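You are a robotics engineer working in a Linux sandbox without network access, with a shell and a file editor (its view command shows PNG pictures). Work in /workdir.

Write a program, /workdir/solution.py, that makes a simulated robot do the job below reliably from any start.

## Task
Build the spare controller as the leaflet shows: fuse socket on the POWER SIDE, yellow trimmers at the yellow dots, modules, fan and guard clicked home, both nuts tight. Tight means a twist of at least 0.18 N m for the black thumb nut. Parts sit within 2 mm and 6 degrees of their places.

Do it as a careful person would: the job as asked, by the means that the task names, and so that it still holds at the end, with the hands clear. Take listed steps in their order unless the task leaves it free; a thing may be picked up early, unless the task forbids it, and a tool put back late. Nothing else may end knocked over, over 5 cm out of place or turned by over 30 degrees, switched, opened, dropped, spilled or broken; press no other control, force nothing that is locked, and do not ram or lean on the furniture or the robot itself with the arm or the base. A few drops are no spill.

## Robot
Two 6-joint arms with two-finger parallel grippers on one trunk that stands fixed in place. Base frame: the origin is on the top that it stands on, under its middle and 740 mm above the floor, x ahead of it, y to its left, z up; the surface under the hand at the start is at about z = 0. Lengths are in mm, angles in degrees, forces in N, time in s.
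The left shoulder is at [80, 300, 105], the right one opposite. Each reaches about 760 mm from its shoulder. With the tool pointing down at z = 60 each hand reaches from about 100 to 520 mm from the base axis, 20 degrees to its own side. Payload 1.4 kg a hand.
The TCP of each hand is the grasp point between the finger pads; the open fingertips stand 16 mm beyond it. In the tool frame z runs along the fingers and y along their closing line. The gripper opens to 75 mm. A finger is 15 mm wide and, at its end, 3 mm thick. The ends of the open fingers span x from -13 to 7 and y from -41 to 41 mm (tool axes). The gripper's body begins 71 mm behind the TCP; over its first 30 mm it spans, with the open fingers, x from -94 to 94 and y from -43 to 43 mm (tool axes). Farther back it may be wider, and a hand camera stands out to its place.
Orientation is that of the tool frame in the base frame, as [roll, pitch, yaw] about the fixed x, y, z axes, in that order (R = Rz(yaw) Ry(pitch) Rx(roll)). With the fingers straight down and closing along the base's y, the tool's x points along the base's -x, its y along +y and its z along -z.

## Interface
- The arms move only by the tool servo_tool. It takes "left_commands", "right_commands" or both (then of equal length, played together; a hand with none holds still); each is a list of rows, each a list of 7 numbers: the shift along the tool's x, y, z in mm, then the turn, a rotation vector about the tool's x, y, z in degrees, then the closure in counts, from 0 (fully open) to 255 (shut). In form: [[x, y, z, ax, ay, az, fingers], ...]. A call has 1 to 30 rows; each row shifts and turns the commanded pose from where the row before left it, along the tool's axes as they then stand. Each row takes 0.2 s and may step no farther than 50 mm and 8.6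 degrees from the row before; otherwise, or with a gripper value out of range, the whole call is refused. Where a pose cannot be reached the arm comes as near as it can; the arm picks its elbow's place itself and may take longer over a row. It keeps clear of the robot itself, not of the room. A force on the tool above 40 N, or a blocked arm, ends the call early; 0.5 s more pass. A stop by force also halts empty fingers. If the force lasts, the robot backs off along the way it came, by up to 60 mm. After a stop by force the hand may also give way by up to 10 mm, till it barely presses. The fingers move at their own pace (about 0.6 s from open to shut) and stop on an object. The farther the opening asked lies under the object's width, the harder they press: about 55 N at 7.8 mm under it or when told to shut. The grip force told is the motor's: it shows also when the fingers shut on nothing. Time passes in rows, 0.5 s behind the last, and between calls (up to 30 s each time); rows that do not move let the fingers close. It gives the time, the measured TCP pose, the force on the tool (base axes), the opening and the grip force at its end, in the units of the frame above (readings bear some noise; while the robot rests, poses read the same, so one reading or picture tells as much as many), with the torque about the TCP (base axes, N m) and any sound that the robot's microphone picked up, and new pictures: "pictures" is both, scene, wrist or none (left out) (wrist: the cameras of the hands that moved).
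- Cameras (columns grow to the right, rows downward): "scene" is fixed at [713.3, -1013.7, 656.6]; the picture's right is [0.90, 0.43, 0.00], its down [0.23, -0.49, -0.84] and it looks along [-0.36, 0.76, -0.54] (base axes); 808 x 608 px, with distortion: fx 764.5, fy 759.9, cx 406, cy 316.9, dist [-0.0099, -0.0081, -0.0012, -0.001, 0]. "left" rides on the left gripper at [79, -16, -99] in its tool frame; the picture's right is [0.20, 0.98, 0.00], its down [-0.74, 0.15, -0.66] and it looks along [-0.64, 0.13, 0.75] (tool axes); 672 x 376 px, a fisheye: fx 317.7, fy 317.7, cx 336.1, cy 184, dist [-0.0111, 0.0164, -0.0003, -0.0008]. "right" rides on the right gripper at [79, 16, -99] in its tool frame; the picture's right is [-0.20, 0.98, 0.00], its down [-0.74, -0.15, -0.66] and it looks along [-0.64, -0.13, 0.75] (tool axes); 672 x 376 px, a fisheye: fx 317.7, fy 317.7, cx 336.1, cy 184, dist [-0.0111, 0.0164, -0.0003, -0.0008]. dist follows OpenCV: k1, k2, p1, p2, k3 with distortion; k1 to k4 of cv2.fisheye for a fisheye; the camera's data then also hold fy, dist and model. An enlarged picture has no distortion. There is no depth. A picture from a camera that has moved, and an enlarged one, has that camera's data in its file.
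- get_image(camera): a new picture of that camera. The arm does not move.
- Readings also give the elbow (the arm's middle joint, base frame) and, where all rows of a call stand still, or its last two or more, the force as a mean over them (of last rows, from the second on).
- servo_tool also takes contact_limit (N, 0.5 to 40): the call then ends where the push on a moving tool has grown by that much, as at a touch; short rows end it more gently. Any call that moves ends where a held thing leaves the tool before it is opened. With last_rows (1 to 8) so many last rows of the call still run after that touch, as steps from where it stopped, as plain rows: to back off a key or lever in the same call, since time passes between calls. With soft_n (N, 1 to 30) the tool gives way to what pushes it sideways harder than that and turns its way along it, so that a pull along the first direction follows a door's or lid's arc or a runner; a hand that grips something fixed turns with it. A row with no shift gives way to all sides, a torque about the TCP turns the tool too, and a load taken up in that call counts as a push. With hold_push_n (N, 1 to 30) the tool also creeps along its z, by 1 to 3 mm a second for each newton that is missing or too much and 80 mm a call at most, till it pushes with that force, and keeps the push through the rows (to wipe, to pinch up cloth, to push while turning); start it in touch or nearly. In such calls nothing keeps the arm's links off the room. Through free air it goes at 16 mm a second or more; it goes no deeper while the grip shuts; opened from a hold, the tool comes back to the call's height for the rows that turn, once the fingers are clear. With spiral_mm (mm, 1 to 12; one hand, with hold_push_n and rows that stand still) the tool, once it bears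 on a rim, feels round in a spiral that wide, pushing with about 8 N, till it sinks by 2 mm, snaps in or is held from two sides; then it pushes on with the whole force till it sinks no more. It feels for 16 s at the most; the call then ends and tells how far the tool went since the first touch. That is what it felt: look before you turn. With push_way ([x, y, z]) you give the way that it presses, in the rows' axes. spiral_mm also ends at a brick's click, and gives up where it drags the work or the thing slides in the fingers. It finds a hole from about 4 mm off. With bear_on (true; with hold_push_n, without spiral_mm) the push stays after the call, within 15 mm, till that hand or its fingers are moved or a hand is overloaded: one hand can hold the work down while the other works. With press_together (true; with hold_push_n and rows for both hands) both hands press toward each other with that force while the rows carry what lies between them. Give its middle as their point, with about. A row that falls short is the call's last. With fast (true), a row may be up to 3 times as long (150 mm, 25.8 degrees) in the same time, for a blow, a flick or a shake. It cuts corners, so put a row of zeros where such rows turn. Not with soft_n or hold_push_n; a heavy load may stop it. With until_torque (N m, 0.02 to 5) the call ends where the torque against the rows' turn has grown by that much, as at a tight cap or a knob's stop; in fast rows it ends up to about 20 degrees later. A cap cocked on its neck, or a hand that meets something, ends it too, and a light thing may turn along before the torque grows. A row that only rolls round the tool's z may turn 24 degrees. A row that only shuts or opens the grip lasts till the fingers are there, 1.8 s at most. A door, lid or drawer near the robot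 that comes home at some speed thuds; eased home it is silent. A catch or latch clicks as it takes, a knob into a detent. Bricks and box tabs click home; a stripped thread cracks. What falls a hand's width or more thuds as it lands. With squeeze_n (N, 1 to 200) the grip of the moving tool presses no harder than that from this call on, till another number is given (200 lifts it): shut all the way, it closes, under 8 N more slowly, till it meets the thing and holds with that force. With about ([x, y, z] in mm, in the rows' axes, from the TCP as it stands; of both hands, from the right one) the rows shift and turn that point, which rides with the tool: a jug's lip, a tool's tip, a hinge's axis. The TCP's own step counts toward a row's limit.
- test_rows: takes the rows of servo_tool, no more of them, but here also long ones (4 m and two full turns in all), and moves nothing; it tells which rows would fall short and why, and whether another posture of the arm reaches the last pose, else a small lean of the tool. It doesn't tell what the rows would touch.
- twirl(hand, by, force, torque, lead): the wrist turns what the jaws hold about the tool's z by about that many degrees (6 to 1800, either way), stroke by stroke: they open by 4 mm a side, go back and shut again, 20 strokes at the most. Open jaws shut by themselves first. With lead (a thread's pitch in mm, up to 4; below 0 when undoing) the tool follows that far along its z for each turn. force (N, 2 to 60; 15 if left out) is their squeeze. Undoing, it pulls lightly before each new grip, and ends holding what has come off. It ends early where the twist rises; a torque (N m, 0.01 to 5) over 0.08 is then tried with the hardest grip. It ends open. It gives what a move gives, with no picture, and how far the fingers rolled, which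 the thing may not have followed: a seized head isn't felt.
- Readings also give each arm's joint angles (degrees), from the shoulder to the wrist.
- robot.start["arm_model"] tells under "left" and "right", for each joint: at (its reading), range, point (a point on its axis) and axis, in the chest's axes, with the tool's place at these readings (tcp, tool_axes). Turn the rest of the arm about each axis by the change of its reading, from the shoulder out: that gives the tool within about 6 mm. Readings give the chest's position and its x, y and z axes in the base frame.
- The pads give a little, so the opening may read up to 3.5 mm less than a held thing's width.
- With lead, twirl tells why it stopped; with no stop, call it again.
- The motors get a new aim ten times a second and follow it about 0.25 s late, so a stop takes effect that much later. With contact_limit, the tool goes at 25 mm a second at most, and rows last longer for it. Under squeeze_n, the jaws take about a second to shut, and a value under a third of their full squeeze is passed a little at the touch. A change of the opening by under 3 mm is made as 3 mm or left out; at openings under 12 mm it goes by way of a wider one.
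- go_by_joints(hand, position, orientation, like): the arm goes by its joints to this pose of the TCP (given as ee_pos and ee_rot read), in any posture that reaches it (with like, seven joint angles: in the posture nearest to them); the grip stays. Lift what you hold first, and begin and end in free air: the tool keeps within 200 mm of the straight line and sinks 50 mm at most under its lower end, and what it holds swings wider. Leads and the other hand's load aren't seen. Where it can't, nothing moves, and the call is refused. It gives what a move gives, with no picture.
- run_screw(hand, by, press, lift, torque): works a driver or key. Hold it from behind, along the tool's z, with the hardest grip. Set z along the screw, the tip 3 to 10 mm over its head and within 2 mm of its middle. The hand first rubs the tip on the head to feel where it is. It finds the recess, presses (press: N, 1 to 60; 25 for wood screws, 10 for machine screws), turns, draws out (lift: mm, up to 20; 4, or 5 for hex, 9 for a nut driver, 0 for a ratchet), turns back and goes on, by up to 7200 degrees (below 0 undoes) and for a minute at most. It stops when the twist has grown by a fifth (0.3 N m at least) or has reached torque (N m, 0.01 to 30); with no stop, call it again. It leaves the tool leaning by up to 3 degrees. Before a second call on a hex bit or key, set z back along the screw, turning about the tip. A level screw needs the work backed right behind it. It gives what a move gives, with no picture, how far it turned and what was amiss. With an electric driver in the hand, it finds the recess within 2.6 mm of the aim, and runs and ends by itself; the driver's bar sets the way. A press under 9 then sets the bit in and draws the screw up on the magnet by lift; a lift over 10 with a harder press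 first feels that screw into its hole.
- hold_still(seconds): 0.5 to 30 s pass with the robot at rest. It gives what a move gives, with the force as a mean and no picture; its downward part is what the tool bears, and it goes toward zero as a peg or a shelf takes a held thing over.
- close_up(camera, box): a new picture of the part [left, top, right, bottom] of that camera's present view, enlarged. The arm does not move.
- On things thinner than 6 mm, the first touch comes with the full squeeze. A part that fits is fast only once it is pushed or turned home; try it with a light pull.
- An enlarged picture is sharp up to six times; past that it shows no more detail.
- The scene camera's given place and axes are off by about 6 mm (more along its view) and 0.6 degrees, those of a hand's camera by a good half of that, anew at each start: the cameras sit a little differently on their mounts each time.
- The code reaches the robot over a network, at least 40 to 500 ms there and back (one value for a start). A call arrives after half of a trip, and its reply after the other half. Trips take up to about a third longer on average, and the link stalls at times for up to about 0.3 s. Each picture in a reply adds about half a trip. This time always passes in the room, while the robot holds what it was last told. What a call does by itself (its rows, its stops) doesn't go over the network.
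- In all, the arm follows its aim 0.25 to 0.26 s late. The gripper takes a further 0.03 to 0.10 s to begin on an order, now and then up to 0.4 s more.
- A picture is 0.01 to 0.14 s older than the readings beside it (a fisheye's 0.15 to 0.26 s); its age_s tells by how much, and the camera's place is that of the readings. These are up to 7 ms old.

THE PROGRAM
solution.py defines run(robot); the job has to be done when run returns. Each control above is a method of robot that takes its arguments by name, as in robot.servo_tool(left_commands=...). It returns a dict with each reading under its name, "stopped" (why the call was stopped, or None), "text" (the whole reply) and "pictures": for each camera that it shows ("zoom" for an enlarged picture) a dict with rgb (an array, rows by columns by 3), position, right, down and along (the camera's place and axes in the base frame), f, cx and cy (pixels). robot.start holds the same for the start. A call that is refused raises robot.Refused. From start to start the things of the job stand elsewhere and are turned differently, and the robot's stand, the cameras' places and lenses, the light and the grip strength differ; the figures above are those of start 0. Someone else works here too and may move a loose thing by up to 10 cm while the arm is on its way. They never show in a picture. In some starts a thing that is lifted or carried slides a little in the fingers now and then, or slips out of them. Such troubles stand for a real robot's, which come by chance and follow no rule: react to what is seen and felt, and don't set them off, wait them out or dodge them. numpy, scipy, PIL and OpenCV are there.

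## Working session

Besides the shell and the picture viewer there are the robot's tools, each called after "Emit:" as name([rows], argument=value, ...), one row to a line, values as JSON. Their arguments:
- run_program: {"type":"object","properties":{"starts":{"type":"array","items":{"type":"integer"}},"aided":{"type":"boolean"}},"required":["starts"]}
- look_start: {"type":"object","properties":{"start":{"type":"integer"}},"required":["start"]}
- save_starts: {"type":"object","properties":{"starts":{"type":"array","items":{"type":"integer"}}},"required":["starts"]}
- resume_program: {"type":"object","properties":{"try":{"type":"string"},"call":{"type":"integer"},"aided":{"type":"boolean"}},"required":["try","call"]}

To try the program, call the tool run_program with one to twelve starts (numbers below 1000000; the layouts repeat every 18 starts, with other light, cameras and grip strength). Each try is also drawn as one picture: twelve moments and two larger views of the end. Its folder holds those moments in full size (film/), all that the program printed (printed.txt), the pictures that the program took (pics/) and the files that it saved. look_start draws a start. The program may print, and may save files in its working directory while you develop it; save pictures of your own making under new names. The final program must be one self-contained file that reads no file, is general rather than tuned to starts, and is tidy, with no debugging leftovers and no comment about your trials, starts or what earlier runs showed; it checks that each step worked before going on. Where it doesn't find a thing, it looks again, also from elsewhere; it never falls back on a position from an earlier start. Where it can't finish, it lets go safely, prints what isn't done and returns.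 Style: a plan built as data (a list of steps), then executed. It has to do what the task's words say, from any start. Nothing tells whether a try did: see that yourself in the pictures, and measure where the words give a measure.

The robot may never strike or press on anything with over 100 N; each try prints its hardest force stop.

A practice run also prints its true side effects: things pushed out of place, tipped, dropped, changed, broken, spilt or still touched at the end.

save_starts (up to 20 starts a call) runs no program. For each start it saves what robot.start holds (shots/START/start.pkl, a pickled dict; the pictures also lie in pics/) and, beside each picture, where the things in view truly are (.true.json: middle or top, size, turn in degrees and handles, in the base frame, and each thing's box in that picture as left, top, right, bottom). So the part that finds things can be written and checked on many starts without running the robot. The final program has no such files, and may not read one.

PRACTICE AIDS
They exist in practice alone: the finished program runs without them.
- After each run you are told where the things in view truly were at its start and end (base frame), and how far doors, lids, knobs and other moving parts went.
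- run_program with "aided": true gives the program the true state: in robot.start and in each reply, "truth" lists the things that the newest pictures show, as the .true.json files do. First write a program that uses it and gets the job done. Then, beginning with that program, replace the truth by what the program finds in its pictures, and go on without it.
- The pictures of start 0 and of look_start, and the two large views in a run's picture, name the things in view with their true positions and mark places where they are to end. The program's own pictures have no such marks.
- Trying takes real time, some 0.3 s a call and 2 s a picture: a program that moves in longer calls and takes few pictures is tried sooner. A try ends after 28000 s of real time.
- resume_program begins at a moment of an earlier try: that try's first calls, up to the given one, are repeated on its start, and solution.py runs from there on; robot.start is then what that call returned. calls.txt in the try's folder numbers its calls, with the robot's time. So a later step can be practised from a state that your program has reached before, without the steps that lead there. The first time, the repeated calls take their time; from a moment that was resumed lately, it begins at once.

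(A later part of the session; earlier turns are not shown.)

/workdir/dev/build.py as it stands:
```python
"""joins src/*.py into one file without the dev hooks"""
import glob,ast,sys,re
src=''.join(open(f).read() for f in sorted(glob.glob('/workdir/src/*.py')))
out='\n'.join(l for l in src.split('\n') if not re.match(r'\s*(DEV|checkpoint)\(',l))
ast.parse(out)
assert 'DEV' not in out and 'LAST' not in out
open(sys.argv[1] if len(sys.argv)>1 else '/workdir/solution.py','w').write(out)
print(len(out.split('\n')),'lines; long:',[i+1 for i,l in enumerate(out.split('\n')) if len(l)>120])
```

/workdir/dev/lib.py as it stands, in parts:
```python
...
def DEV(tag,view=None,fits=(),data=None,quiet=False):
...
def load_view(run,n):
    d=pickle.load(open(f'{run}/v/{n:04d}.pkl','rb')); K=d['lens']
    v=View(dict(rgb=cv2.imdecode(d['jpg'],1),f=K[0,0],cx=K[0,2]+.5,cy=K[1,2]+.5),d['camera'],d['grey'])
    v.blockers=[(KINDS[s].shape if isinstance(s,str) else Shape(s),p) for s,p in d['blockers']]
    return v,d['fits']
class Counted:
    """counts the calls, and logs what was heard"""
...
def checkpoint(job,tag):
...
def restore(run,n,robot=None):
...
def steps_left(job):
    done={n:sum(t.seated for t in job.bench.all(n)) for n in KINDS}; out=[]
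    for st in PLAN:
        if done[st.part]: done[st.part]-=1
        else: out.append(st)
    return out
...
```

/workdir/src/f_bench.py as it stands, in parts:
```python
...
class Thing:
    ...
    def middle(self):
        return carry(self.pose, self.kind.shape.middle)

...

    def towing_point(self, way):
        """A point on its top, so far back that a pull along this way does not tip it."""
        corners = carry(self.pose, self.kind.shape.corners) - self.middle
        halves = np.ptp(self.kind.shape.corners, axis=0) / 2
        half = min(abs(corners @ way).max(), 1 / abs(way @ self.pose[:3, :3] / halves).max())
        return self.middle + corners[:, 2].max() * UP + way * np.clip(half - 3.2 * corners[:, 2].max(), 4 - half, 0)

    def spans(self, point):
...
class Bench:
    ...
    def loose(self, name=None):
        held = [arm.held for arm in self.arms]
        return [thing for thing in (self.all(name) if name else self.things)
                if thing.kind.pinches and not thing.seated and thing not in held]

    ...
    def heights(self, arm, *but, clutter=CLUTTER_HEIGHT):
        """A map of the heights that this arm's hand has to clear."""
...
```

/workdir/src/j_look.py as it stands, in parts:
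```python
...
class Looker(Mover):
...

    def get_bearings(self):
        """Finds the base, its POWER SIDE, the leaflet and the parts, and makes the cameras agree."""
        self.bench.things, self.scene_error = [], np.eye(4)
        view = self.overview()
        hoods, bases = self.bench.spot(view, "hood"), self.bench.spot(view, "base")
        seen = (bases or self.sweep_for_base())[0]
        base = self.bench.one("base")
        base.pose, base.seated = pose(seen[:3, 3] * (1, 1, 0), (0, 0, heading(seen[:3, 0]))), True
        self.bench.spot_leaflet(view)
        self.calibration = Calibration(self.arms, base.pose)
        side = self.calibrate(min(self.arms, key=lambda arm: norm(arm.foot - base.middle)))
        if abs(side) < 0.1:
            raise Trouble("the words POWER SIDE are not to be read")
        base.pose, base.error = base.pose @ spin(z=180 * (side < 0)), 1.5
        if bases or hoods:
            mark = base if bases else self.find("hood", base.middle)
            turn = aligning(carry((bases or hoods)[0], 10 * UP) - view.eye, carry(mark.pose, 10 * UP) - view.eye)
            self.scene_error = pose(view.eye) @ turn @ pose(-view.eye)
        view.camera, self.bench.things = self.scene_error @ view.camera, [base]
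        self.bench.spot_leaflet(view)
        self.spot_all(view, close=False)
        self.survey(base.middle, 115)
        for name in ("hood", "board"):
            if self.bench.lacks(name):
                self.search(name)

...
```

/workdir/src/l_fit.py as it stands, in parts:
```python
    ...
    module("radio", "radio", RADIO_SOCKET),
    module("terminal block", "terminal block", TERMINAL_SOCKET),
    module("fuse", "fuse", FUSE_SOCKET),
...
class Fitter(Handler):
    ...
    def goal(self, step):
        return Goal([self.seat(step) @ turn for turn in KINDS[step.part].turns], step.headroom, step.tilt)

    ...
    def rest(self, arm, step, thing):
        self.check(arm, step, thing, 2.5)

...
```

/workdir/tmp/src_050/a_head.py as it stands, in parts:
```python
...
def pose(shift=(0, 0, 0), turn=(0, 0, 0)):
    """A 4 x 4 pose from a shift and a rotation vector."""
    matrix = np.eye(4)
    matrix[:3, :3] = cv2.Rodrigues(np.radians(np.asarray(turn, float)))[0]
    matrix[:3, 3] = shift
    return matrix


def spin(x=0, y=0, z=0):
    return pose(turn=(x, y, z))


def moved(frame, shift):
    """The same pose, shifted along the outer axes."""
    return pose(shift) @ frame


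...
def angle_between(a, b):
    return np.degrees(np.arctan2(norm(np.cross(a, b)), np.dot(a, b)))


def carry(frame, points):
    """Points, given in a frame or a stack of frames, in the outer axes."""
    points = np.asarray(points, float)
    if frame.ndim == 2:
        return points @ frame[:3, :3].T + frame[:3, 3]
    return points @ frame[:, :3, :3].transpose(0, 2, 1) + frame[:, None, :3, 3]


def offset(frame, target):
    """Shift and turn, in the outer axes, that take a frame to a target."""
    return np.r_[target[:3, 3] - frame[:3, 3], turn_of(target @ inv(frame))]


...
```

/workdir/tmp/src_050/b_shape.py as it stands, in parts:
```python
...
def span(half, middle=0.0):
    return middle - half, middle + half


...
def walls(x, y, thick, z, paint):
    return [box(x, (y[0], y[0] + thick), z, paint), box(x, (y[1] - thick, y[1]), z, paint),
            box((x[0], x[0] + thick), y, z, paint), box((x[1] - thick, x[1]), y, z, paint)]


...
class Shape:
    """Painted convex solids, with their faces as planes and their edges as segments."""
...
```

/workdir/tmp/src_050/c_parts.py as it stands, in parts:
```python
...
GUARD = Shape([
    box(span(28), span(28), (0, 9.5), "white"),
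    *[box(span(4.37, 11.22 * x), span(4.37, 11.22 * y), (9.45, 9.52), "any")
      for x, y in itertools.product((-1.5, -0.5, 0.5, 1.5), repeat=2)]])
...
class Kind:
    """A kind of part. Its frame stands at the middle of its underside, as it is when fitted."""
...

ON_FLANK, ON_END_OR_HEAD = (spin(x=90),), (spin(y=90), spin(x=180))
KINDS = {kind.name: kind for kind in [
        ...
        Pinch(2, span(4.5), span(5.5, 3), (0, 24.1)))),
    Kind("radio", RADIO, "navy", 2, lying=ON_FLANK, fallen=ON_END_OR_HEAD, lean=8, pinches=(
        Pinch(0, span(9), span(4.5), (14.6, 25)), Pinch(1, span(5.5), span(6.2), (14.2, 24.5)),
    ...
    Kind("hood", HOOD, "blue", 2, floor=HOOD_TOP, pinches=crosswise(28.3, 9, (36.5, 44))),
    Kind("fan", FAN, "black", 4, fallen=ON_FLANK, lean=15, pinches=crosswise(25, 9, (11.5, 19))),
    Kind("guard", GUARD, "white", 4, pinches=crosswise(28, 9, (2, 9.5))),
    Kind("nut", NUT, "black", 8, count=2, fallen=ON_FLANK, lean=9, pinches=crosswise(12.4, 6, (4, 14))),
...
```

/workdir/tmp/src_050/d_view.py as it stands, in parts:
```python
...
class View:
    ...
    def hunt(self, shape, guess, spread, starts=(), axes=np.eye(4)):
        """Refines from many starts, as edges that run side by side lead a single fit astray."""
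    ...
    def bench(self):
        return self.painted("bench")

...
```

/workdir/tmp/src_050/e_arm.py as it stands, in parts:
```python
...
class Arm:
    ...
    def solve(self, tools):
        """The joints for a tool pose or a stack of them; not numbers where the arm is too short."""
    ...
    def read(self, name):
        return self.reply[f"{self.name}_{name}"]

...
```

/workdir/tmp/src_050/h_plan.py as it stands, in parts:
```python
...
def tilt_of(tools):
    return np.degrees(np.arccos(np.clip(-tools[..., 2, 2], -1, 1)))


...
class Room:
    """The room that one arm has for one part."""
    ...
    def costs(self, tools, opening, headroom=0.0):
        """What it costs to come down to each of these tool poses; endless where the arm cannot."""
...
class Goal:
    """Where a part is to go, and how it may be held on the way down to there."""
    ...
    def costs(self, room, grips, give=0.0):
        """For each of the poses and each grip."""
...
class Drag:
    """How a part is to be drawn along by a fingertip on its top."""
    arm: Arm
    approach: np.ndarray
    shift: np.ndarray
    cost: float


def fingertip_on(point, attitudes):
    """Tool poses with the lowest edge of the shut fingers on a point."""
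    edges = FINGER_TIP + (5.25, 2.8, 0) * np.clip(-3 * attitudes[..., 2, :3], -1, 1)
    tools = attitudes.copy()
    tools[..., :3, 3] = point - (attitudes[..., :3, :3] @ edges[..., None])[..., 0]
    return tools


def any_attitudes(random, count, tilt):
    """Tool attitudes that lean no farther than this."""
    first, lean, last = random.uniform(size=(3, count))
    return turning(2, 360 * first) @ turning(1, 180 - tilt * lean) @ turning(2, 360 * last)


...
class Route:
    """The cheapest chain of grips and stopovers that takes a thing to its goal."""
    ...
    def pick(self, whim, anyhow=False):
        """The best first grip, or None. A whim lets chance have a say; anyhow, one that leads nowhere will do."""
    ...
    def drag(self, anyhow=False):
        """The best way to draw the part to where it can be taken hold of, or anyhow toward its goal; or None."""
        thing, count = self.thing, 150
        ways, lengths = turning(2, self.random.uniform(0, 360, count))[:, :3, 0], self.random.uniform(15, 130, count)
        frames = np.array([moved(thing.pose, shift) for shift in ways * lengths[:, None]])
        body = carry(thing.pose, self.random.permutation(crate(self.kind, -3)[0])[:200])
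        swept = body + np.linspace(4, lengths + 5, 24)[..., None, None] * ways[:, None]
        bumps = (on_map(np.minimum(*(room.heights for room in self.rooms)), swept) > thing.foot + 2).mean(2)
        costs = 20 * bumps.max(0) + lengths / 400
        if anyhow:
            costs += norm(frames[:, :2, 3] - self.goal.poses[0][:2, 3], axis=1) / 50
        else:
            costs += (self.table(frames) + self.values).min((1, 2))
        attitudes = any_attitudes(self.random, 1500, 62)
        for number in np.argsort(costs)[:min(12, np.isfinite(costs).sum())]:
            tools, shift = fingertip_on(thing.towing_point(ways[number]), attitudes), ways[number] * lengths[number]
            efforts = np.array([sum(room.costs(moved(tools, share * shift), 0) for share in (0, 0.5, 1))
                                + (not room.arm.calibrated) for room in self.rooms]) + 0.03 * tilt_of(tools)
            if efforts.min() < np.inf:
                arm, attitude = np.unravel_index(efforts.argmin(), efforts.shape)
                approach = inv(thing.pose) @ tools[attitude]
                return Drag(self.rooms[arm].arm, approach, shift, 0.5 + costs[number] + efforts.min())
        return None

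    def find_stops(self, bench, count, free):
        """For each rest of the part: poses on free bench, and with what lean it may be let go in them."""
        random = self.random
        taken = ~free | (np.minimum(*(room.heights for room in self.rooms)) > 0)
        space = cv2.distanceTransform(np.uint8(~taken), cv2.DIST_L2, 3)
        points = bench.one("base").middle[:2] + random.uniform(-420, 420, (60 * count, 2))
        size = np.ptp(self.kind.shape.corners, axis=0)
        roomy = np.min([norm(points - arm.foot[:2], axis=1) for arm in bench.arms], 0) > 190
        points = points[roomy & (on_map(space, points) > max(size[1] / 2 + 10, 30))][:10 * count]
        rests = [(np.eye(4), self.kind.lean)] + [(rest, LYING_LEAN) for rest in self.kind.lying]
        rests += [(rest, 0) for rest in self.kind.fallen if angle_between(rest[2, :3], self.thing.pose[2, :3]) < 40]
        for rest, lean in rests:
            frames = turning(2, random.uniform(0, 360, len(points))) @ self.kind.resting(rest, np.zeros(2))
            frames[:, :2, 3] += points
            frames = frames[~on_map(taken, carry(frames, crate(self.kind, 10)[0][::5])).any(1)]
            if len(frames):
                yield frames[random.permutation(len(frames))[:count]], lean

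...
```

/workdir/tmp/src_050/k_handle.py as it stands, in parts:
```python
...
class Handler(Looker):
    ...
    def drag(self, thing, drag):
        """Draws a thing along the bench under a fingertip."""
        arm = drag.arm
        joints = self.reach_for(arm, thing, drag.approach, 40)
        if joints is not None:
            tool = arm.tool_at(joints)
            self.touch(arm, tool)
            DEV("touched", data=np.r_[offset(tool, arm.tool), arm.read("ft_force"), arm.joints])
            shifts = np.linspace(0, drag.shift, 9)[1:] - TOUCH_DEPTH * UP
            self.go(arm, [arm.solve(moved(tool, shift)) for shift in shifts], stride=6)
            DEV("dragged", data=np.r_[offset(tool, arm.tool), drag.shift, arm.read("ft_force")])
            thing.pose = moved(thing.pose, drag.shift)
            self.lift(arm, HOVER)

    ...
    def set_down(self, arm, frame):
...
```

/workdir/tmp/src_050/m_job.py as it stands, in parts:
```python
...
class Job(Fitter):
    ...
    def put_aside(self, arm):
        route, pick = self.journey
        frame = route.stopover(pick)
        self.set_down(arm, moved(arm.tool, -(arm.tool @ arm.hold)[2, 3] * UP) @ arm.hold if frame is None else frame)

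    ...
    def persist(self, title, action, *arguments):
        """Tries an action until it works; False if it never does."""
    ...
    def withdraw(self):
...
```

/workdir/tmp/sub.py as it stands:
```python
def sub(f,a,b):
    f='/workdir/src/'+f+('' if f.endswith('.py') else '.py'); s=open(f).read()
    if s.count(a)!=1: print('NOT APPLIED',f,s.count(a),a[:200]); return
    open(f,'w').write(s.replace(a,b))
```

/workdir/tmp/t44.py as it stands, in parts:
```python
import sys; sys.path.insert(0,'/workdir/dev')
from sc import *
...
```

```bash
cd /workdir; grep -n "def \|^class \|^[A-Z_]* = " src/d_view.py; sed -n '/^class Fit/,/^class View/p' src/d_view.py; sed -n '/    def locate/,/    def mend/p' src/d_view.py
```

```text
4:SHADES = np.float32(64)     # to each of a camera's levels, in the pictures that views keep
7:def tones(rgb):
13:def grey_tone(rgb):
20:def likeness(tone, paint):
32:def bench_light(rgb, grey):
38:def exposed(rgb, grey):
44:def evenly_lit(rgb, grey):
51:def camera_pose(picture):
58:def lens_matrix(picture, zoom=1.0):
63:def scene_view(robot, zoom=2.5):
80:def scene_detail(robot, scene, point, radius):
89:def lookup(image, pixels):
96:def paint_over(image, points, value, margin):
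104:def scatter_of(spread, axes):
109:def best_step(rates, worth, gaps, merits, strengths, reach, prior, expected):
134:class Fit:
143:    def score(self):
147:    def evidence(self):
152:    def merit(self):
157:    def likely(self):
161:class View:
164:    def __init__(self, picture, camera, grey):
173:    def eye(self):
176:    def blurred(self, width):
182:    def tones_at(self, pixels, blur=0.8):
185:    def project(self, points):
189:    def rays(self, pixels):
193:    def on_level(self, pixels, height):
197:    def scale(self, point):
201:    def inside(self, pixels, margin=0):
204:    def cast(self, shape, frame, pixels):
207:    def hidden(self, pixels, depth):
214:    def outline(self, shape, frame, samples):
245:    def find_edges(self, pixels, across, paints, reach):
269:    def refine(self, shape, guess, spread, reach, samples=900, axes=np.eye(4), start=None):
293:    def hunt(self, shape, guess, spread, starts=(), axes=np.eye(4)):
297:        def attempt(start):
309:    def mend(self, shape, fit, spread):
320:    def agreement(self, shape, frame):
334:    def search(self, shape, guesses, reach, cells=26):
368:    def locate(self, kind, guesses, reach, spread, keep=8, apart=20):
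379:    def covered(self, paints=None, margin=3.0):
393:    def painted(self, paint):
399:    def bench(self):
402:    def seeds(self, kind):
class Fit:
    """A shape's pose in a view, with the shares of its edges and paints that bear it out."""
    pose: np.ndarray
    edges: float = 0.0
    paints: float = 0.0
    shown: float = 0.0
    spread: np.ndarray = None

    @property
    def score(self):
        return self.edges * self.paints

    @property
    def evidence(self):
        """Its score, less for what is hidden of it."""
        return self.score * self.shown ** 0.5

    @property
    def merit(self):
        """Its score for a thing that was expected there, whose paints count for less."""
        return self.edges * self.paints ** 0.5

    @property
    def likely(self):
        return self.merit > 0.45 or self.score > 0.38 or self.edges > 0.74


class View:
    def locate(self, kind, guesses, reach, spread, keep=8, apart=20):
        """The best fit of a part that lies within reach of one of these guesses."""
        starts, best, most = [], None, 0.0
        for score, start in self.search(kind.shape, guesses, reach):
            if score > 0.1 and len(starts) < keep and all(kind.apart(start, other) > apart for other in starts):
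                starts.append(start)
                fit = self.refine(kind.shape, start, spread, 1.5 + kind.shape.radius / 10, 300)
                if fit.score + score > most:
                    best, most = fit.pose, fit.score + score
        return self.refine(kind.shape, best, spread, 1 + kind.shape.radius / 30) if starts else Fit(guesses[0])

    def covered(self, paints=None, margin=3.0):
        """The pixels that known things take up, or those of their solids that have these paints."""
        mask = np.zeros(self.rgb.shape[:2], np.uint8)
        for shape, frame in self.blockers:
            for solid in shape.solids:
                corners = carry(frame, np.r_[solid.foot, solid.top])
                depth = carry(inv(self.camera), corners)[:, 2] - 40
                if (paints is None or solid.paint in paints) and depth.max() > 0:
                    cuts = [a + (b - a) * s / (s - t) for a, s in zip(corners[depth > 0], depth[depth > 0])
                            for b, t in zip(corners[depth < 0], depth[depth < 0])]
                    pixels = self.project(np.array([*corners[depth > 0], *cuts]))
                    paint_over(mask, pixels, 1, min(margin * self.focal / (depth.max() + 40), 40))
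        return mask > 0

    def painted(self, paint):
        """How well each pixel goes with a paint."""
        return np.concatenate([likeness(tones(band / SHADES) - self.grey, PAINT[paint])
                               for band in np.array_split(self.blurred(0.8), 20)])

    @cached_property
    def bench(self):
        return self.painted("bench")

    def seeds(self, kind):
        """The pixels at the middle of such patches of the kind's paint as no known thing explains."""
        alike = "other", kind.key, {"green": "board", "white": "metal"}.get(kind.key)
        mask = self.painted(kind.key) > np.maximum(self.bench, 0.5)
        mask = np.uint8(mask & ~self.covered(alike))
        mask = cv2.morphologyEx(mask, cv2.MORPH_CLOSE, np.ones((7, 7)))
        _, _, boxes, middles = cv2.connectedComponentsWithStats(mask)
        sizes = [area / (self.scale(point) * kind.shape.radius) ** 2
                 for area, point in zip(boxes[:, 4], self.on_level(middles, 0))]
        return [middles[i] for i in np.argsort(sizes)[::-1] if i and 0.025 < sizes[i] < 6]
```

```bash
cd /workdir; cp -r src tmp/src_054; cat > tmp/g1.py <<'E'
import sys; sys.path.insert(0,'/workdir/dev')
from lib import *
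R='/workdir/runs/054_start142'
def G(w,zp,h=9.5):
    return Shape([box(span(28),span(28),(zp,h),"white"),*walls(span(28),span(28),w,(0,h),"white"),
      *[box(span(4.37,11.22*x),span(4.37,11.22*y),(zp-.02,h+.02),"any") for x,y in itertools.product((-1.5,-.5,.5,1.5),repeat=2)]])
V=[load_view(R,n) for n in (794,772,803,819)]
P=[]
for v,f in V:
    T=f[0][1]; S=G(2.8,6.3)
    g=T@pose((0,0,9.5))@spin(x=180)
    best=max((v.hunt(S,g@pose((x,y,z)),(5,5,5,3,3,3)) for x in(-5,0,5) for y in (-5,0,5) for z in (0,-6)),key=lambda f:f.merit)
    print(best.edges,best.paints,offset(g,best.pose),best.pose[:3,3]); P.append(best.pose)
for w in (2.2,2.5,2.8,3.1):
  for zp in (5.5,6,6.5,7,7.5):
    S=G(w,zp); fs=[v.hunt(S,p,(3,3,3,2,2,2)) for (v,f),p in zip(V,P)]
    print(w,zp,np.array([f.edges for f in fs]),np.mean([f.edges for f in fs]).round(3))
E
python tmp/g1.py
```

```text
0.8730209070935149 0.9871365774907653 [ 0.09 -0.07  6.16 -0.05 -0.09  0.02] [ 363.89 -309.49    8.38]
0.798861731258505 0.9311684408349546 [-11.12  -1.07   6.22  -0.12   0.35  -0.05] [ 676.59 -300.8    10.94]
0.7543625069299861 0.9593323619510025 [ 0.13 -0.12  6.12 -0.04  0.07  0.01] [ 363.04 -309.37   47.36]
0.8646323877095761 0.8993587476842113 [ 0.03 -0.01  6.28 -0.13  0.01 -0.04] [ 387.47 -176.79   79.79]
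2.2 5.5 [0.68 0.62 0.68 0.68] 0.664
2.2 6 [0.84 0.76 0.71 0.87] 0.794
2.2 6.5 [0.91 0.84 0.8  0.91] 0.866
2.2 7 [0.92 0.7  0.76 0.75] 0.78
2.2 7.5 [0.73 0.55 0.58 0.73] 0.647
2.5 5.5 [0.66 0.58 0.69 0.81] 0.686
2.5 6 [0.83 0.75 0.72 0.87] 0.795
2.5 6.5 [0.92 0.84 0.84 0.94] 0.887
2.5 7 [0.92 0.7  0.79 0.73] 0.788
2.5 7.5 [0.72 0.55 0.58 0.7 ] 0.637
2.8 5.5 [0.69 0.64 0.65 0.67] 0.665
2.8 6 [0.8  0.8  0.69 0.83] 0.78
2.8 6.5 [0.89 0.88 0.79 0.89] 0.862
2.8 7 [0.89 0.64 0.77 0.71] 0.751
2.8 7.5 [0.71 0.57 0.57 0.68] 0.634
3.1 5.5 [0.67 0.66 0.66 0.68] 0.668
3.1 6 [0.82 0.79 0.73 0.85] 0.798
3.1 6.5 [0.88 0.88 0.78 0.89] 0.859
3.1 7 [0.88 0.72 0.77 0.71] 0.772
3.1 7.5 [0.71 0.59 0.59 0.7 ] 0.65
```

```bash
cd /workdir; cat tmp/sub.py; cat > tmp/g2.py <<'E'
import sys; sys.path.insert(0,'/workdir/dev')
from lib import *
job=restore('054_start142',698); b=job.bench; arm=job.arms[1]; g=b.one('guard')
room=Room(arm,b.heights(arm,g))
rnd=np.random.default_rng(0)
for lim in (62,70,78):
  A=any_attitudes(rnd,6000,lim)
  for x in (740,763,780,800,815,830,850,870):
    tools=fingertip_on(np.array([x,-268,4.]),A); c=room.costs(tools,0); ok=np.isfinite(c)
    print(lim,x,ok.sum(),tilt_of(tools[ok]).min().round() if ok.any() else '')
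print(g.pose, [ (t.kind.name,t.middle.round()) for t in b.loose()])
E
python tmp/g2.py; grep -h " drag " runs/04[3-9]*/log.txt runs/05*/log.txt | sed 's/terminal block/terminal/' | tr -d '[]' | awk '{r=sqrt(($9-60)^2+($10+($4=="right"?300:-300))^2); if ($8>25) print int(r/10)*10,$3}' | sort -n | uniq -c | tr '\n' ';'
```

```text
def sub(f,a,b):
    f='/workdir/src/'+f+('' if f.endswith('.py') else '.py'); s=open(f).read()
    if s.count(a)!=1: print('NOT APPLIED',f,s.count(a),a[:200]); return
    open(f,'w').write(s.replace(a,b))
62 740 70 39.0
62 763 33 46.0
62 780 14 52.0
62 800 1 61.0
62 815 0 
62 830 0 
62 850 0 
62 870 0 
70 740 43 40.0
70 763 20 47.0
70 780 11 50.0
70 800 2 61.0
70 815 0 
70 830 0 
70 850 0 
70 870 0 
78 740 53 38.0
78 763 19 48.0
78 780 5 55.0
78 800 1 62.0
78 815 0 
78 830 0 
78 850 0 
78 870 0 
[[   0.83   -0.56   -0.    762.99]
 [   0.56    0.83    0.   -268.21]
 [   0.     -0.      1.      0.18]
 [   0.      0.      0.      1.  ]] [('nut', array([376.,  -9.,   7.])), ('nut', array([ 506., -139.,    7.])), ('guard', array([ 763., -268.,    5.]))]
      1 550 driver;      2 590 driver;      2 620 guard;      1 630 terminal;      3 650 driver;      2 650 guard;      3 650 radio;     23 660 guard;      9 660 radio;     13 670 guard;      5 670 radio;      2 680 driver;     10 680 guard;      1 680 radio;      2 690 driver;      8 690 guard;      4 700 guard;      1 710 guard;      1 730 guard;
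```

```bash
cd /workdir/tmp; cat > e1.py <<'E'
from sub import sub
sub('c_parts','''    box(span(28), span(28), (0, 9.5), "white"),
    *[box(span(4.37, 11.22 * x), span(4.37, 11.22 * y), (9.45, 9.52), "any")''','''    box(span(28), span(28), (6.5, 9.5), "white"), *walls(span(28), span(28), 2.55, (0, 9.5), "white"),
    *[box(span(4.37, 11.22 * x), span(4.37, 11.22 * y), (6.48, 9.52), "any")''')
sub('c_parts','''ON_FLANK, ON_END_OR_HEAD = (spin(x=90),), (spin(y=90), spin(x=180))''','''ON_FLANK, ON_END, ON_HEAD = (spin(x=90),), (spin(y=90),), (spin(x=180),)''')
s=open('/workdir/src/c_parts.py').read().replace('fallen=ON_END_OR_HEAD','fallen=ON_END + ON_HEAD').replace('fallen=ON_FLANK,','fallen=ON_FLANK + ON_HEAD,')
open('/workdir/src/c_parts.py','w').write(s)
sub('c_parts','''Kind("guard", GUARD, "white", 4, pinches''','''Kind("guard", GUARD, "white", 4, fallen=ON_FLANK + ON_HEAD, pinches''')
sub('h_plan','''        rests += [(rest, 0) for rest in self.kind.fallen if angle_between(rest[2, :3], self.thing.pose[2, :3]) < 40]
''','''        up = self.thing.pose[2, :3]
        turn_over = up[2] < -0.7 and not self.kind.lying        # which takes a stop on its flank
        rests += [(rest, 0) for rest in self.kind.fallen if turn_over or angle_between(rest[2, :3], up) < 40]
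''')
sub('f_bench','''    def towing_point(self, way):
        """A point on its top, so far back that a pull along this way does not tip it."""''','''    def towing_points(self, way):
        """Where a fingertip may draw it along this way: on its top, so far back that it does not tip; or behind it."""''')
sub('f_bench','''        return self.middle + corners[:, 2].max() * UP + way * np.clip(half - 3.2 * corners[:, 2].max(), 4 - half, 0)
''','''        top = corners[:, 2].max()
        return self.middle + np.outer((top, 3 - top), UP) + np.outer((np.clip(half - 3.2 * top, 4 - half, 0), -half - 8), way)
''')
sub('h_plan','''        attitudes = any_attitudes(self.random, 1500, 62)
        for number in np.argsort(costs)[:min(12, np.isfinite(costs).sum())]:
            tools, shift = fingertip_on(thing.towing_point(ways[number]), attitudes), ways[number] * lengths[number]
            efforts = np.array([sum(room.costs(moved(tools, share * shift), 0) for share in (0, 0.5, 1))
                                + (not room.arm.calibrated) for room in self.rooms]) + 0.03 * tilt_of(tools)
            if efforts.min() < np.inf:
                arm, attitude = np.unravel_index(efforts.argmin(), efforts.shape)
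                approach = inv(thing.pose) @ tools[attitude]
                return Drag(self.rooms[arm].arm, approach, shift, 0.5 + costs[number] + efforts.min())
        return None
''','''        attitudes, best = any_attitudes(self.random, 1500, 62), None
        for number in np.argsort(costs)[:min(40, np.isfinite(costs).sum())]:
            if best and best.cost < costs[number] + 1.5:
                break
            for drag in self.tows(ways[number] * lengths[number], attitudes, costs[number]):
                best = drag if best is None or drag.cost < best.cost else best
        return best

    def tows(self, shift, attitudes, cost):
        """The drags by which either arm can shift the part so. A slanting fingertip has little hold on its top."""
        thing, way, tilts = self.thing, shift / norm(shift), tilt_of(attitudes)
        risks = 2.0 * (tilts > 40), 5.3 - 5 * abs(way @ thing.pose[:3, :3]).max()
        for room, (point, risk) in itertools.product(self.rooms, zip(thing.towing_points(way), risks)):
            tools = fingertip_on(point, attitudes)
            efforts = 0.03 * tilts + risk + (not room.arm.calibrated)
            for share in (0, 0.5, 1):
                able = np.isfinite(efforts)
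                efforts[able] += room.costs(moved(tools[able], share * shift), 0)
            if efforts.min() < np.inf:
                yield Drag(room.arm, inv(thing.pose) @ tools[efforts.argmin()], shift, 0.5 + cost + efforts.min())
''')
sub('h_plan','''"""How a part is to be drawn along by a fingertip on its top."""''','''"""How a part is to be drawn along by a fingertip."""''')
sub('k_handle','''"""Draws a thing along the bench under a fingertip."""''','''"""Draws a thing along the bench with a fingertip."""''')
E
python e1.py; cat > g3.py <<'E'
import sys; sys.path.insert(0,'/workdir/dev')
from lib import *
import glob
for run,ti in (('054_start142','fan done'),('050_start122','fan done'),('046_start98','fan done'),('050_start124','fan done'),('046_start98','driver 5 done'),('045_start80','driver 5 done')):
    n=[int(l.split()[0]) for l in open(f'/workdir/runs/{run}/log.txt') if 'CHECKPOINT '+ti in l][0]
    try: job=restore(run,n)
    except Exception as e: print(run,e); continue
    st=steps_left(job)[0]; th=job.bench.loose(st.part)[0]; t=time.time()
    r=Route(job.bench,th,job.goal(st),job.random); t1=time.time(); p=r.pick(0); t2=time.time(); d=r.drag()
    T=th.pose@d.approach
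    print(run,n,st.part,th.middle.round(),p and p.cost,'drag',d.shift.round(),round(d.cost,2),tilt_of(T).round(),(carry(T,FINGER_TIP)-th.middle).round(),d.arm.solve(T).round(),np.round([t1-t,t2-t1,time.time()-t2],1))
E
python g3.py
```

```text
054_start142 698 guard [ 763. -268.    5.] None drag [-102.   -6.    0.] 7.24 56.0 [ 2. -3.  8.] [-0. 62. 56.  7.  3. 74.] [2.8 0.9 0.4]
050_start122 816 guard [ 742. -445.    5.] None drag [-30. 126.   0.] 6.02 52.0 [ 11. -39.   0.] [-12.  67.  49.  12.  -3. -95.] [2.  0.9 0.5]
046_start98 760 guard [ 729. -195.    5.] None drag [-87. -30.   0.] 6.77 59.0 [37. 15.  1.] [   4.   70.   44.   17.  -37. -109.] [1.8 0.9 0.4]
050_start124 694 guard [ 762. -276.    5.] None drag [-105.  -38.    0.] 7.1 49.0 [2. 2. 7.] [  3.  65.  46.  22. -11. -91.] [2.1 0.9 0.3]
046_start98 429 radio [ 727. -391.    8.] None drag [-36.  26.   0.] 6.83 46.0 [ 16. -11.  -3.] [-11.  63.  51.  20.   3.  91.] [6.1 1.7 1.3]Traceback (most recent call last):
  File "/workdir/tmp/g3.py", line 8, in <module>
    st=steps_left(job)[0]; th=job.bench.loose(st.part)[0]; t=time.time()
                              ~~~~~~~~~~~~~~~~~~~~~~~~^^^
IndexError: list index out of range
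```

```bash
cd /workdir; cat dev/full.py; cat > dev/exp1.py <<'E'
import sys; sys.path.insert(0,'/workdir/dev')
import lib,os,re
import numpy as np
from lib import *
def run(robot):
    start=int(os.getcwd().split('start')[-1])
    job=Job(Counted(robot)); job.persist('b',job.get_bearings); checkpoint(job,'bearings')
    base=job.bench.one('base'); goal0=job.goal; seat0=job.seat
    def step_of(n): return next(s for s in PLAN if s.part==n)
    job.seat=lambda st: base.pose@pose((*st.seat[:2],50))
    def fetch(n):
        arm,seat=job.fetch(step_of(n)); DEV('FETCHED '+n); job.put_aside(arm)
    def flip(n):
        k=KINDS[n]; k.lying=ON_FLANK; lib.LYING_LEAN=2
        try:
            th=job.find(n,base.middle); r=Route(job.bench,th,goal0(step_of(n)),job.random)
            fr=r.stops[0]; fr=fr[np.argsort(norm(fr[:,:2,3]-base.middle[:2],axis=1))[:40]]
            g=Goal([f@pose(k.shape.middle)@spin(x=180)@pose(-k.shape.middle) for f in fr],10,50)
            job.goal=lambda st:g; s1=job.seat; job.seat=lambda st:th.pose
            try: arm,seat=job.fetch(step_of(n))
            finally: job.goal=goal0; job.seat=s1
            job.set_down(arm,seat); DEV('FLIPPED '+n); where[n]=seat[:3,3]
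        finally: k.lying=(); lib.LYING_LEAN=18
    where={}
    lib.ATTEMPTS=3
    if start%18 in (16,14,8,1,7):
        for n in ('guard','radio'): job.persist(n,fetch,n)
    else:
        for n in ('nut','fan','guard'):
            if job.persist('flip '+n,flip,n):
                checkpoint2=job.seat; 
                job.seat=lambda st: base.pose@pose((*st.seat[:2],50))
                f0=job.find; first=[1]
                def find(name,point):
                    if first: first.pop(); point=where[n]
                    return f0(name,point)
                job.find=find; job.persist(n,fetch,n); job.find=f0
    job.withdraw()
E
cp dev/exp1.py solution.py
```

```text
import sys; sys.path.insert(0,'/workdir/dev')
import lib
def run(robot):
    lib.run(lib.Counted(robot))
    lib.DEV('END',data=f'maxrss {__import__("resource").getrusage(0).ru_maxrss//1024} MB wall {lib.time.time()-lib.T0:.0f} cpu {lib.time.process_time():.0f}')
```

Emit:
run_program(starts=[16,14,8,11,4,0])

```text
start 16: the program ran to its end; ended at 691 s after 272 calls; force stops 0; side effects: none; picture: runs/055_start16/film.png
truly, at the start (base frame, mm): circuit board middle [124.0, -101.0, 15.0], turned 154.0 degrees; blue hood middle [264.0, 109.0, 23.0], turned -53.0 degrees; motor driver middle [702.0, -310.0, 8.0], turned 20.0 degrees; motor driver middle [449.0, -88.0, 8.0], turned -73.0 degrees; motor driver middle [398.0, -245.0, 14.0], turned 114.0 degrees; motor driver middle [496.0, -485.0, 8.0], turned -99.0 degrees; motor driver middle [378.0, -359.0, 8.0], turned 102.0 degrees; red fuse middle [529.0, -194.0, 4.0], turned 109.0 degrees; terminal block middle [587.0, -174.0, 7.0], turned 27.0 degrees; radio module middle [430.0, -426.0, 8.0], turned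 -116.0 degrees; black fan middle [651.0, -252.0, 10.0], turned 22.0 degrees; white fan guard middle [759.0, -276.0, 5.0], turned -57.0 degrees; black thumb nut middle [375.0, -14.0, 8.0], turned 27.0 degrees; black thumb nut middle [504.0, -142.0, 8.0], turned 101.0 degrees; leaflet middle [606.0, 34.0, 133.0], turned -47.0 degrees; l-shaped letter middle [718.0, -562.0, 9.0], turned 125.0 degrees
truly, at the end (base frame, mm): circuit board middle [124.0, -101.0, 15.0], turned 154.0 degrees; blue hood middle [264.0, 109.0, 23.0], turned -53.0 degrees; motor driver middle [644.0, -343.0, 8.0], turned 36.0 degrees; motor driver middle [449.0, -88.0, 8.0], turned -73.0 degrees; motor driver middle [398.0, -245.0, 14.0], turned 114.0 degrees; motor driver middle [496.0, -485.0, 8.0], turned -99.0 degrees; motor driver middle [378.0, -359.0, 8.0], turned 102.0 degrees; red fuse middle [529.0, -194.0, 4.0], turned 109.0 degrees; terminal block middle [587.0, -174.0, 7.0], turned 27.0 degrees; radio module middle [341.0, -317.0, 10.0], turned 132.0 degrees; black fan middle [643.0, -247.0, 10.0], turned 27.0 degrees; white fan guard middle [306.0, -264.0, 5.0], turned 135.0 degrees; black thumb nut middle [375.0, -14.0, 8.0], turned 27.0 degrees; black thumb nut middle [504.0, -142.0, 8.0], turned 101.0 degrees; leaflet middle [-192.0, 558.0, 133.0], turned -45.0 degrees; blue motor plate middle [-211.0, 298.0, 6.0], turned -49.0 degrees
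guard: the guard cannot be brought into a fit hold

start 14: the program ran to its end; ended at 407 s after 154 calls; force stops 0; side effects: none; picture: runs/055_start14/film.png
truly, at the start (base frame, mm): circuit board middle [103.0, -90.0, 17.0], turned -162.0 degrees; blue hood middle [260.0, 125.0, 23.0], turned -171.0 degrees; motor driver middle [362.0, -113.0, 8.0], turned -66.0 degrees; motor driver middle [501.0, -565.0, 8.0], turned -64.0 degrees; motor driver middle [403.0, -551.0, 8.0], turned -137.0 degrees; motor driver middle [448.0, -376.0, 8.0], turned -61.0 degrees; motor driver middle [694.0, -363.0, 8.0], turned -62.0 degrees; red fuse middle [273.0, -441.0, 4.0], turned -2.0 degrees; terminal block middle [542.0, -238.0, 7.0], turned -94.0 degrees; radio module middle [543.0, -650.0, 8.0], turned 176.0 degrees; black fan middle [621.0, -259.0, 10.0], turned 63.0 degrees; white fan guard middle [725.0, -443.0, 5.0], turned 79.0 degrees; black thumb nut middle [486.0, -215.0, 8.0], turned 41.0 degrees; black thumb nut middle [494.0, -307.0, 8.0], turned 121.0 degrees; leaflet middle [611.0, -26.0, 133.0], turned -45.0 degrees
truly, at the end (base frame, mm): circuit board middle [103.0, -90.0, 17.0], turned -162.0 degrees; blue hood middle [260.0, 125.0, 23.0], turned -171.0 degrees; motor driver middle [362.0, -113.0, 8.0], turned -66.0 degrees; motor driver middle [501.0, -565.0, 8.0], turned -64.0 degrees; motor driver middle [403.0, -551.0, 8.0], turned -137.0 degrees; motor driver middle [448.0, -376.0, 8.0], turned -61.0 degrees; motor driver middle [695.0, -347.0, 8.0], turned -91.0 degrees; red fuse middle [273.0, -441.0, 4.0], turned -2.0 degrees; terminal block middle [542.0, -238.0, 7.0], turned -94.0 degrees; radio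 module middle [392.0, -442.0, 10.0], turned -45.0 degrees; black fan middle [621.0, -259.0, 10.0], turned 63.0 degrees; white fan guard middle [342.0, -376.0, 5.0], turned 99.0 degrees; black thumb nut middle [486.0, -215.0, 8.0], turned 41.0 degrees; black thumb nut middle [494.0, -307.0, 8.0], turned 121.0 degrees

start 8: the program ran to its end; ended at 593 s after 223 calls; force stops 0; side effects: none; picture: runs/055_start8/film.png
truly, at the start (base frame, mm): circuit board middle [176.0, -143.0, 10.0], turned 172.0 degrees; blue hood middle [323.0, 38.0, 23.0], turned -42.0 degrees; motor driver middle [665.0, -216.0, 8.0], turned -120.0 degrees; motor driver middle [502.0, -249.0, 8.0], turned 70.0 degrees; motor driver middle [495.0, -444.0, 8.0], turned -164.0 degrees; motor driver middle [386.0, -138.0, 12.0], turned -54.0 degrees; motor driver middle [448.0, -104.0, 8.0], turned 122.0 degrees; red fuse middle [382.0, -368.0, 4.0], turned 6.0 degrees; terminal block middle [715.0, -301.0, 7.0], turned -134.0 degrees; radio module middle [742.0, -390.0, 8.0], turned 60.0 degrees; black fan middle [580.0, -218.0, 10.0], turned 136.0 degrees; white fan guard middle [739.0, -186.0, 5.0], turned -134.0 degrees; black thumb nut middle [407.0, -52.0, 8.0], turned 1.0 degrees; black thumb nut middle [495.0, -73.0, 8.0], turned 8.0 degrees; leaflet middle [577.0, 59.0, 133.0], turned -46.0 degrees; l-shaped letter middle [718.0, -562.0, 9.0], turned 125.0 degrees
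truly, at the end (base frame, mm): circuit board middle [176.0, -143.0, 10.0], turned 172.0 degrees; blue hood middle [323.0, 38.0, 23.0], turned -42.0 degrees; motor driver middle [648.0, -230.0, 8.0], turned -151.0 degrees; motor driver middle [502.0, -249.0, 8.0], turned 70.0 degrees; motor driver middle [495.0, -444.0, 8.0], turned -164.0 degrees; motor driver middle [386.0, -138.0, 12.0], turned -54.0 degrees; motor driver middle [448.0, -104.0, 8.0], turned 122.0 degrees; red fuse middle [382.0, -368.0, 4.0], turned 6.0 degrees; terminal block middle [715.0, -301.0, 7.0], turned -134.0 degrees; radio module middle [344.0, -416.0, 10.0], turned 25.0 degrees; black fan middle [580.0, -218.0, 10.0], turned 136.0 degrees; white fan guard middle [313.0, -309.0, 5.0], turned -149.0 degrees; black thumb nut middle [407.0, -52.0, 8.0], turned 1.0 degrees; black thumb nut middle [495.0, -73.0, 8.0], turned 8.0 degrees

start 11: the program ran to its end; ended at 3771 s after 1574 calls; force stops 0; side effects: none; picture: runs/055_start11/film.png
truly, at the start (base frame, mm): circuit board middle [138.0, 111.0, 10.0], turned 88.0 degrees; blue hood middle [385.0, 349.0, 23.0], turned -83.0 degrees; motor driver middle [463.0, -218.0, 8.0], turned -82.0 degrees; motor driver middle [234.0, -72.0, 8.0], turned 163.0 degrees; motor driver middle [149.0, -6.0, 8.0], turned -174.0 degrees; motor driver middle [460.0, -285.0, 8.0], turned 175.0 degrees; motor driver middle [103.0, -56.0, 8.0], turned -154.0 degrees; red fuse middle [361.0, -64.0, 4.0], turned 137.0 degrees; terminal block middle [475.0, -39.0, 7.0], turned -132.0 degrees; radio module middle [155.0, -110.0, 8.0], turned 161.0 degrees; black fan middle [436.0, -109.0, 10.0], turned 170.0 degrees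; white fan guard middle [382.0, -337.0, 5.0], turned 111.0 degrees; black thumb nut middle [418.0, 102.0, 8.0], turned -90.0 degrees; black thumb nut middle [451.0, 23.0, 8.0], turned 155.0 degrees; t-shaped letter middle [345.0, -455.0, 9.0], turned 175.0 degrees; l-shaped letter middle [260.0, -455.0, 9.0], turned 80.0 degrees
truly, at the end (base frame, mm): circuit board middle [138.0, 111.0, 10.0], turned 88.0 degrees; blue hood middle [385.0, 349.0, 23.0], turned -83.0 degrees; motor driver middle [463.0, -218.0, 8.0], turned -82.0 degrees; motor driver middle [234.0, -72.0, 8.0], turned 163.0 degrees; motor driver middle [149.0, -6.0, 8.0], turned -174.0 degrees; motor driver middle [460.0, -285.0, 8.0], turned 175.0 degrees; motor driver middle [103.0, -56.0, 8.0], turned -154.0 degrees; red fuse middle [361.0, -64.0, 4.0], turned 137.0 degrees; terminal block middle [475.0, -39.0, 7.0], turned -132.0 degrees; radio module middle [155.0, -110.0, 8.0], turned 161.0 degrees; black fan middle [395.0, 190.0, 10.0], turned -21.0 degrees; white fan guard middle [508.0, -354.0, 5.0], turned 108.0 degrees; black thumb nut middle [570.0, -305.0, 8.0], turned -49.0 degrees; black thumb nut middle [319.0, -344.0, 8.0], turned 14.0 degrees
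flip nut: the nut is not where it was
flip nut: the nut cannot be brought into a fit hold
flip nut: the right arm was stopped: stopped in row 29 (right hand): the arm was blocked; the commanded pose is now the measured one
flip fan: the fan cannot be brought into a fit hold
flip fan: the fan cannot be brought into a fit hold
flip fan: the fan cannot be brought into a fit hold
flip guard: the guard cannot be brought into a fit hold
flip guard: the guard cannot be brought into a fit hold
flip guard: the guard cannot be brought into a fit hold

start 4: the program ran to its end; ended at 4372 s after 1784 calls; force stops 0; side effects: none; picture: runs/055_start4/film.png
truly, at the start (base frame, mm): circuit board middle [188.0, 641.0, 17.0], turned -11.0 degrees; blue hood middle [478.0, 805.0, 23.0], turned -124.0 degrees; motor driver middle [468.0, 49.0, 8.0], turned 97.0 degrees; motor driver middle [395.0, 161.0, 8.0], turned 31.0 degrees; motor driver middle [459.0, 431.0, 8.0], turned 134.0 degrees; motor driver middle [451.0, 149.0, 8.0], turned -44.0 degrees; motor driver middle [266.0, 443.0, 14.0], turned -23.0 degrees; red fuse middle [177.0, 248.0, 4.0], turned 36.0 degrees; terminal block middle [406.0, 415.0, 7.0], turned 132.0 degrees; black fan middle [381.0, 252.0, 10.0], turned 121.0 degrees; white fan guard middle [489.0, 165.0, 5.0], turned -79.0 degrees; black thumb nut middle [342.0, 636.0, 8.0], turned 79.0 degrees; black thumb nut middle [448.0, 310.0, 8.0], turned -173.0 degrees; routed sign board middle [295.0, -400.0, 9.0], turned -90.0 degrees; o-shaped letter middle [430.0, -135.0, 9.0], turned -70.0 degrees; e-shaped letter middle [345.0, -135.0, 9.0], turned -115.0 degrees
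truly, at the end (base frame, mm): circuit board middle [188.0, 641.0, 17.0], turned -11.0 degrees; blue hood middle [478.0, 805.0, 23.0], turned -124.0 degrees; motor driver middle [468.0, 49.0, 8.0], turned 97.0 degrees; motor driver middle [395.0, 161.0, 8.0], turned 31.0 degrees; motor driver middle [459.0, 431.0, 8.0], turned 134.0 degrees; motor driver middle [451.0, 149.0, 8.0], turned -44.0 degrees; motor driver middle [266.0, 443.0, 14.0], turned -23.0 degrees; red fuse middle [177.0, 248.0, 4.0], turned 36.0 degrees; terminal block middle [406.0, 415.0, 7.0], turned 132.0 degrees; radio module middle [150.0, 176.0, 8.0], turned 127.0 degrees; black fan middle [39.0, 539.0, 10.0], turned -18.0 degrees; white fan guard middle [395.0, 533.0, 5.0], turned 162.0 degrees; black thumb nut middle [0.0, 677.0, 8.0], turned 79.0 degrees; black thumb nut middle [294.0, 39.0, 8.0], turned 166.0 degrees
flip nut: the nut cannot be brought into a fit hold
flip nut: the nut cannot be brought into a fit hold
flip nut: the nut cannot be brought into a fit hold
flip fan: the fan cannot be brought into a fit hold
flip fan: the fan cannot be brought into a fit hold
flip fan: the fan cannot be brought into a fit hold
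flip guard: the guard cannot be brought into a fit hold
flip guard: the guard cannot be brought into a fit hold
flip guard: the guard cannot be brought into a fit hold

start 0: the program ran to its end; ended at 4745 s after 1542 calls; force stops 0; side effects: none; picture: runs/055_start0/film.png
truly, at the start (base frame, mm): circuit board middle [185.0, -197.0, 10.0], turned 51.0 degrees; blue hood middle [299.0, 84.0, 23.0], turned 129.0 degrees; motor driver middle [565.0, -261.0, 8.0], turned 27.0 degrees; motor driver middle [651.0, -318.0, 8.0], turned 49.0 degrees; motor driver middle [757.0, -340.0, 8.0], turned -166.0 degrees; motor driver middle [428.0, -218.0, 12.0], turned -117.0 degrees; motor driver middle [378.0, -226.0, 12.0], turned -53.0 degrees; red fuse middle [318.0, -395.0, 4.0], turned 168.0 degrees; terminal block middle [402.0, -76.0, 7.0], turned -18.0 degrees; radio module middle [385.0, -460.0, 8.0], turned 175.0 degrees; black fan middle [570.0, -146.0, 10.0], turned 113.0 degrees; white fan guard middle [644.0, -247.0, 5.0], turned 147.0 degrees; black thumb nut middle [465.0, -36.0, 8.0], turned -20.0 degrees; black thumb nut middle [393.0, -315.0, 8.0], turned 164.0 degrees; leaflet middle [611.0, 45.0, 133.0], turned -45.0 degrees; stepper motor middle [-123.0, 228.0, 36.0], turned 55.0 degrees
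truly, at the end (base frame, mm): 
flip nut: the nut cannot be brought into a fit hold
flip nut: the nut cannot be brought into a fit hold
flip nut: the nut cannot be brought into a fit hold
flip fan: the fan cannot be brought into a fit hold
flip fan: the fan cannot be brought into a fit hold
flip fan: the fan cannot be brought into a fit hold
flip guard: the guard cannot be brought into a fit hold
flip guard: the guard cannot be brought into a fit hold
flip guard: the guard cannot be brought into a fit hold
```

```bash
cd /workdir; python dev/build.py >/dev/null 2>&1; wc -l solution.py; cd runs; for s in 16 14 8; do echo "== $s"; grep -E ' drag |dragged|TROUBLE|FETCHED|route ' 055_start$s/log.txt | cut -c1-120 | head -34; done
```

```text
2399 solution.py
== 16
34 drag guard right  [   9.5  -14.2    0.    48.   763.7 -273.1    4.9]
41 dragged  [ 11.36  -9.77  -3.82   0.33  -0.96   0.62   9.52 -14.15   0.    -3.4   -0.2    0.4 ]
45 drag guard right  [  -4.9   16.1    0.    58.2  768.1 -281.2    4.9]
52 dragged  [ 1.72 11.02  2.06 -0.51 -2.63 -0.26 -4.9  16.11  0.    5.5  -2.1   0.4 ]
56 drag guard right  [  14.8    7.9    0.    53.9  765.7 -272.     4.9]
63 dragged  [17.31  5.52 -3.94 -0.16 -0.97  0.02 14.84  7.86  0.   -5.3  -1.4   1.4 ]
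67 drag guard right  [  13.5    7.2    0.    61.8  778.8 -265.2    4.9]
74 dragged  [15.12  5.18 -3.7  -0.07 -1.08  0.   13.5   7.22  0.   -3.5  -0.7   1.5 ]
78 drag guard right  [ -38.9  -86.1    0.    58.7  790.  -258.8    4.9]
85 dragged  [-33.8 -82.2  -0.8   0.3  -1.9   0.4 -38.9 -86.1   0.    3.1   0.2   0.2]
89 drag guard right  [ -18.8   38.2    0.    57.4  767.5 -311.1    4.9]
96 dragged  [-13.7  33.5   1.3  -0.5  -2.5  -0.5 -18.8  38.2   0.    4.6  -0.6   0.7]
100 drag guard right  [   7.8  -13.     0.    47.9  750.9 -279.1    4.9]
107 dragged  [  9.88  -9.95  -4.51   0.41  -0.8    0.36   7.75 -12.98   0.    -7.8   -0.3    1.5 ]
111 drag guard right  [-122.    -7.3    0.    43.5  755.7 -287.7    4.9]
118 dragged  [-120.5   -7.2  -11.3    0.1   -0.7   -0.1 -122.    -7.3    0.     3.4    1.5   -0.9]
128 drag guard right  [ -88.2   -5.9    0.    43.5  721.7 -289.5    4.9]
135 dragged  [-86.2  -5.7 -10.4   0.2  -0.3  -0.1 -88.2  -5.9   0.    3.1  -0.1  -0.2]
136 TROUBLE guard  the guard cannot be brought into a fit hold @ persist>fetch>fetch
149 drag guard right  [ -87.9  -15.8    0.    32.8  707.3 -284.5    4.8]
156 dragged  [-82.  -16.5  -6.3   0.2  -1.5  -0.2 -87.9 -15.8   0.    2.3   0.2   0.4]
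166 drag guard right  [ -11.1  -11.6    0.    32.9  681.9 -298.8    4.9]
173 dragged  [ -1.66  -7.64  -0.13   0.01  -2.77   0.35 -11.08 -11.61   0.     2.7    0.9    1.2 ]
177 drag guard right  [  -8.6  -23.     0.    27.5  679.7 -304.     4.9]
184 dragged  [  0.6 -17.6   0.4   0.4  -3.2   0.6  -8.6 -23.    0.    2.3   0.6   0.8]
188 route guard right  [ 903.7    7.8   56.    42.   683.  -316.5    4.9]
209 route guard right  [   1.1    8.    56.     0.1  341.8 -287.1    4.8]
219 FETCHED guard  
229 route radio right  [   2.4    8.    18.    48.   432.6 -425.5    8. ]
247 route radio right  [   1.     8.    25.     0.1  334.3 -338.    10.1]
259 FETCHED radio  
== 14
35 drag guard right  [ -88.5   86.3    0.    58.1  738.4 -447.7    4.8]
42 dragged  [-80.8  82.6   3.3  -0.3  -3.   -0.6 -88.5  86.3   0.    2.5  -1.2   0.5]
46 route guard right  [   2.4    8.    56.    41.8  673.5 -390.6    4.9]
68 route guard right  [   1.     8.    56.     0.1  384.  -388.5    4.8]
80 FETCHED guard  
90 route radio right  [   4.     8.    20.1   44.9  555.9 -655.1    8. ]
112 route radio right  [   2.4    8.    18.    48.8  402.  -495.8    8.3]
131 route radio right  [   1.1    8.    25.     2.7  412.7 -449.4   10.1]
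141 FETCHED radio  
== 8
34 drag guard right  [ -69.6  -79.4    0.    48.6  725.  -184.4    4.9]
41 dragged  [-68.1 -77.  -10.6   0.2  -0.8   0.2 -69.6 -79.4   0.    4.8  -1.4  -0.4]
51 drag guard right  [ -53.2  -75.6    0.    51.2  722.6 -187.7    4.9]
58 dragged  [-49.5 -73.   -9.6   0.7  -0.9   0.3 -53.2 -75.6   0.    2.2   0.1  -0.1]
68 drag guard right  [ -61.5  -95.7    0.    48.9  718.  -193.3    4.9]
75 dragged  [-58.1 -93.  -10.8   0.6  -1.    0.5 -61.5 -95.7   0.    2.8  -0.8   0.4]
85 drag guard right  [ -31.1    7.9    0.    42.   717.6 -197.     4.9]
92 dragged  [-23.7   6.9  -1.1   0.5  -2.2  -0.4 -31.1   7.9   0.    4.   -0.6   0. ]
96 drag guard right  [ -47.3  -78.6    0.    41.   708.  -190.2    4.8]
103 dragged  [-39.9 -74.5  -1.1   1.   -2.1   0.4 -47.3 -78.6   0.    4.4   0.4   1.1]
107 route guard right  [ 903.6    7.8   56.    42.1  685.8 -238.1    4.9]
129 route guard right  [   1.     8.    56.     0.   320.  -315.3    4.8]
140 FETCHED guard  
150 drag radio right  [ -56.4   32.1    0.    46.8  728.6 -389.1    8. ]
157 dragged  [-48.6  27.3  -3.1  -0.2  -2.3  -0.8 -56.4  32.1   0.    3.9  -1.4   0.6]
161 route radio right  [   4.1    8.    25.    42.3  670.6 -356.3    8. ]
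182 route radio right  [   2.6    8.    18.    33.2  396.1 -436.6    8. ]
201 route radio right  [   1.     8.    18.     0.1  343.7 -431.9   10.1]
211 FETCHED radio  
```

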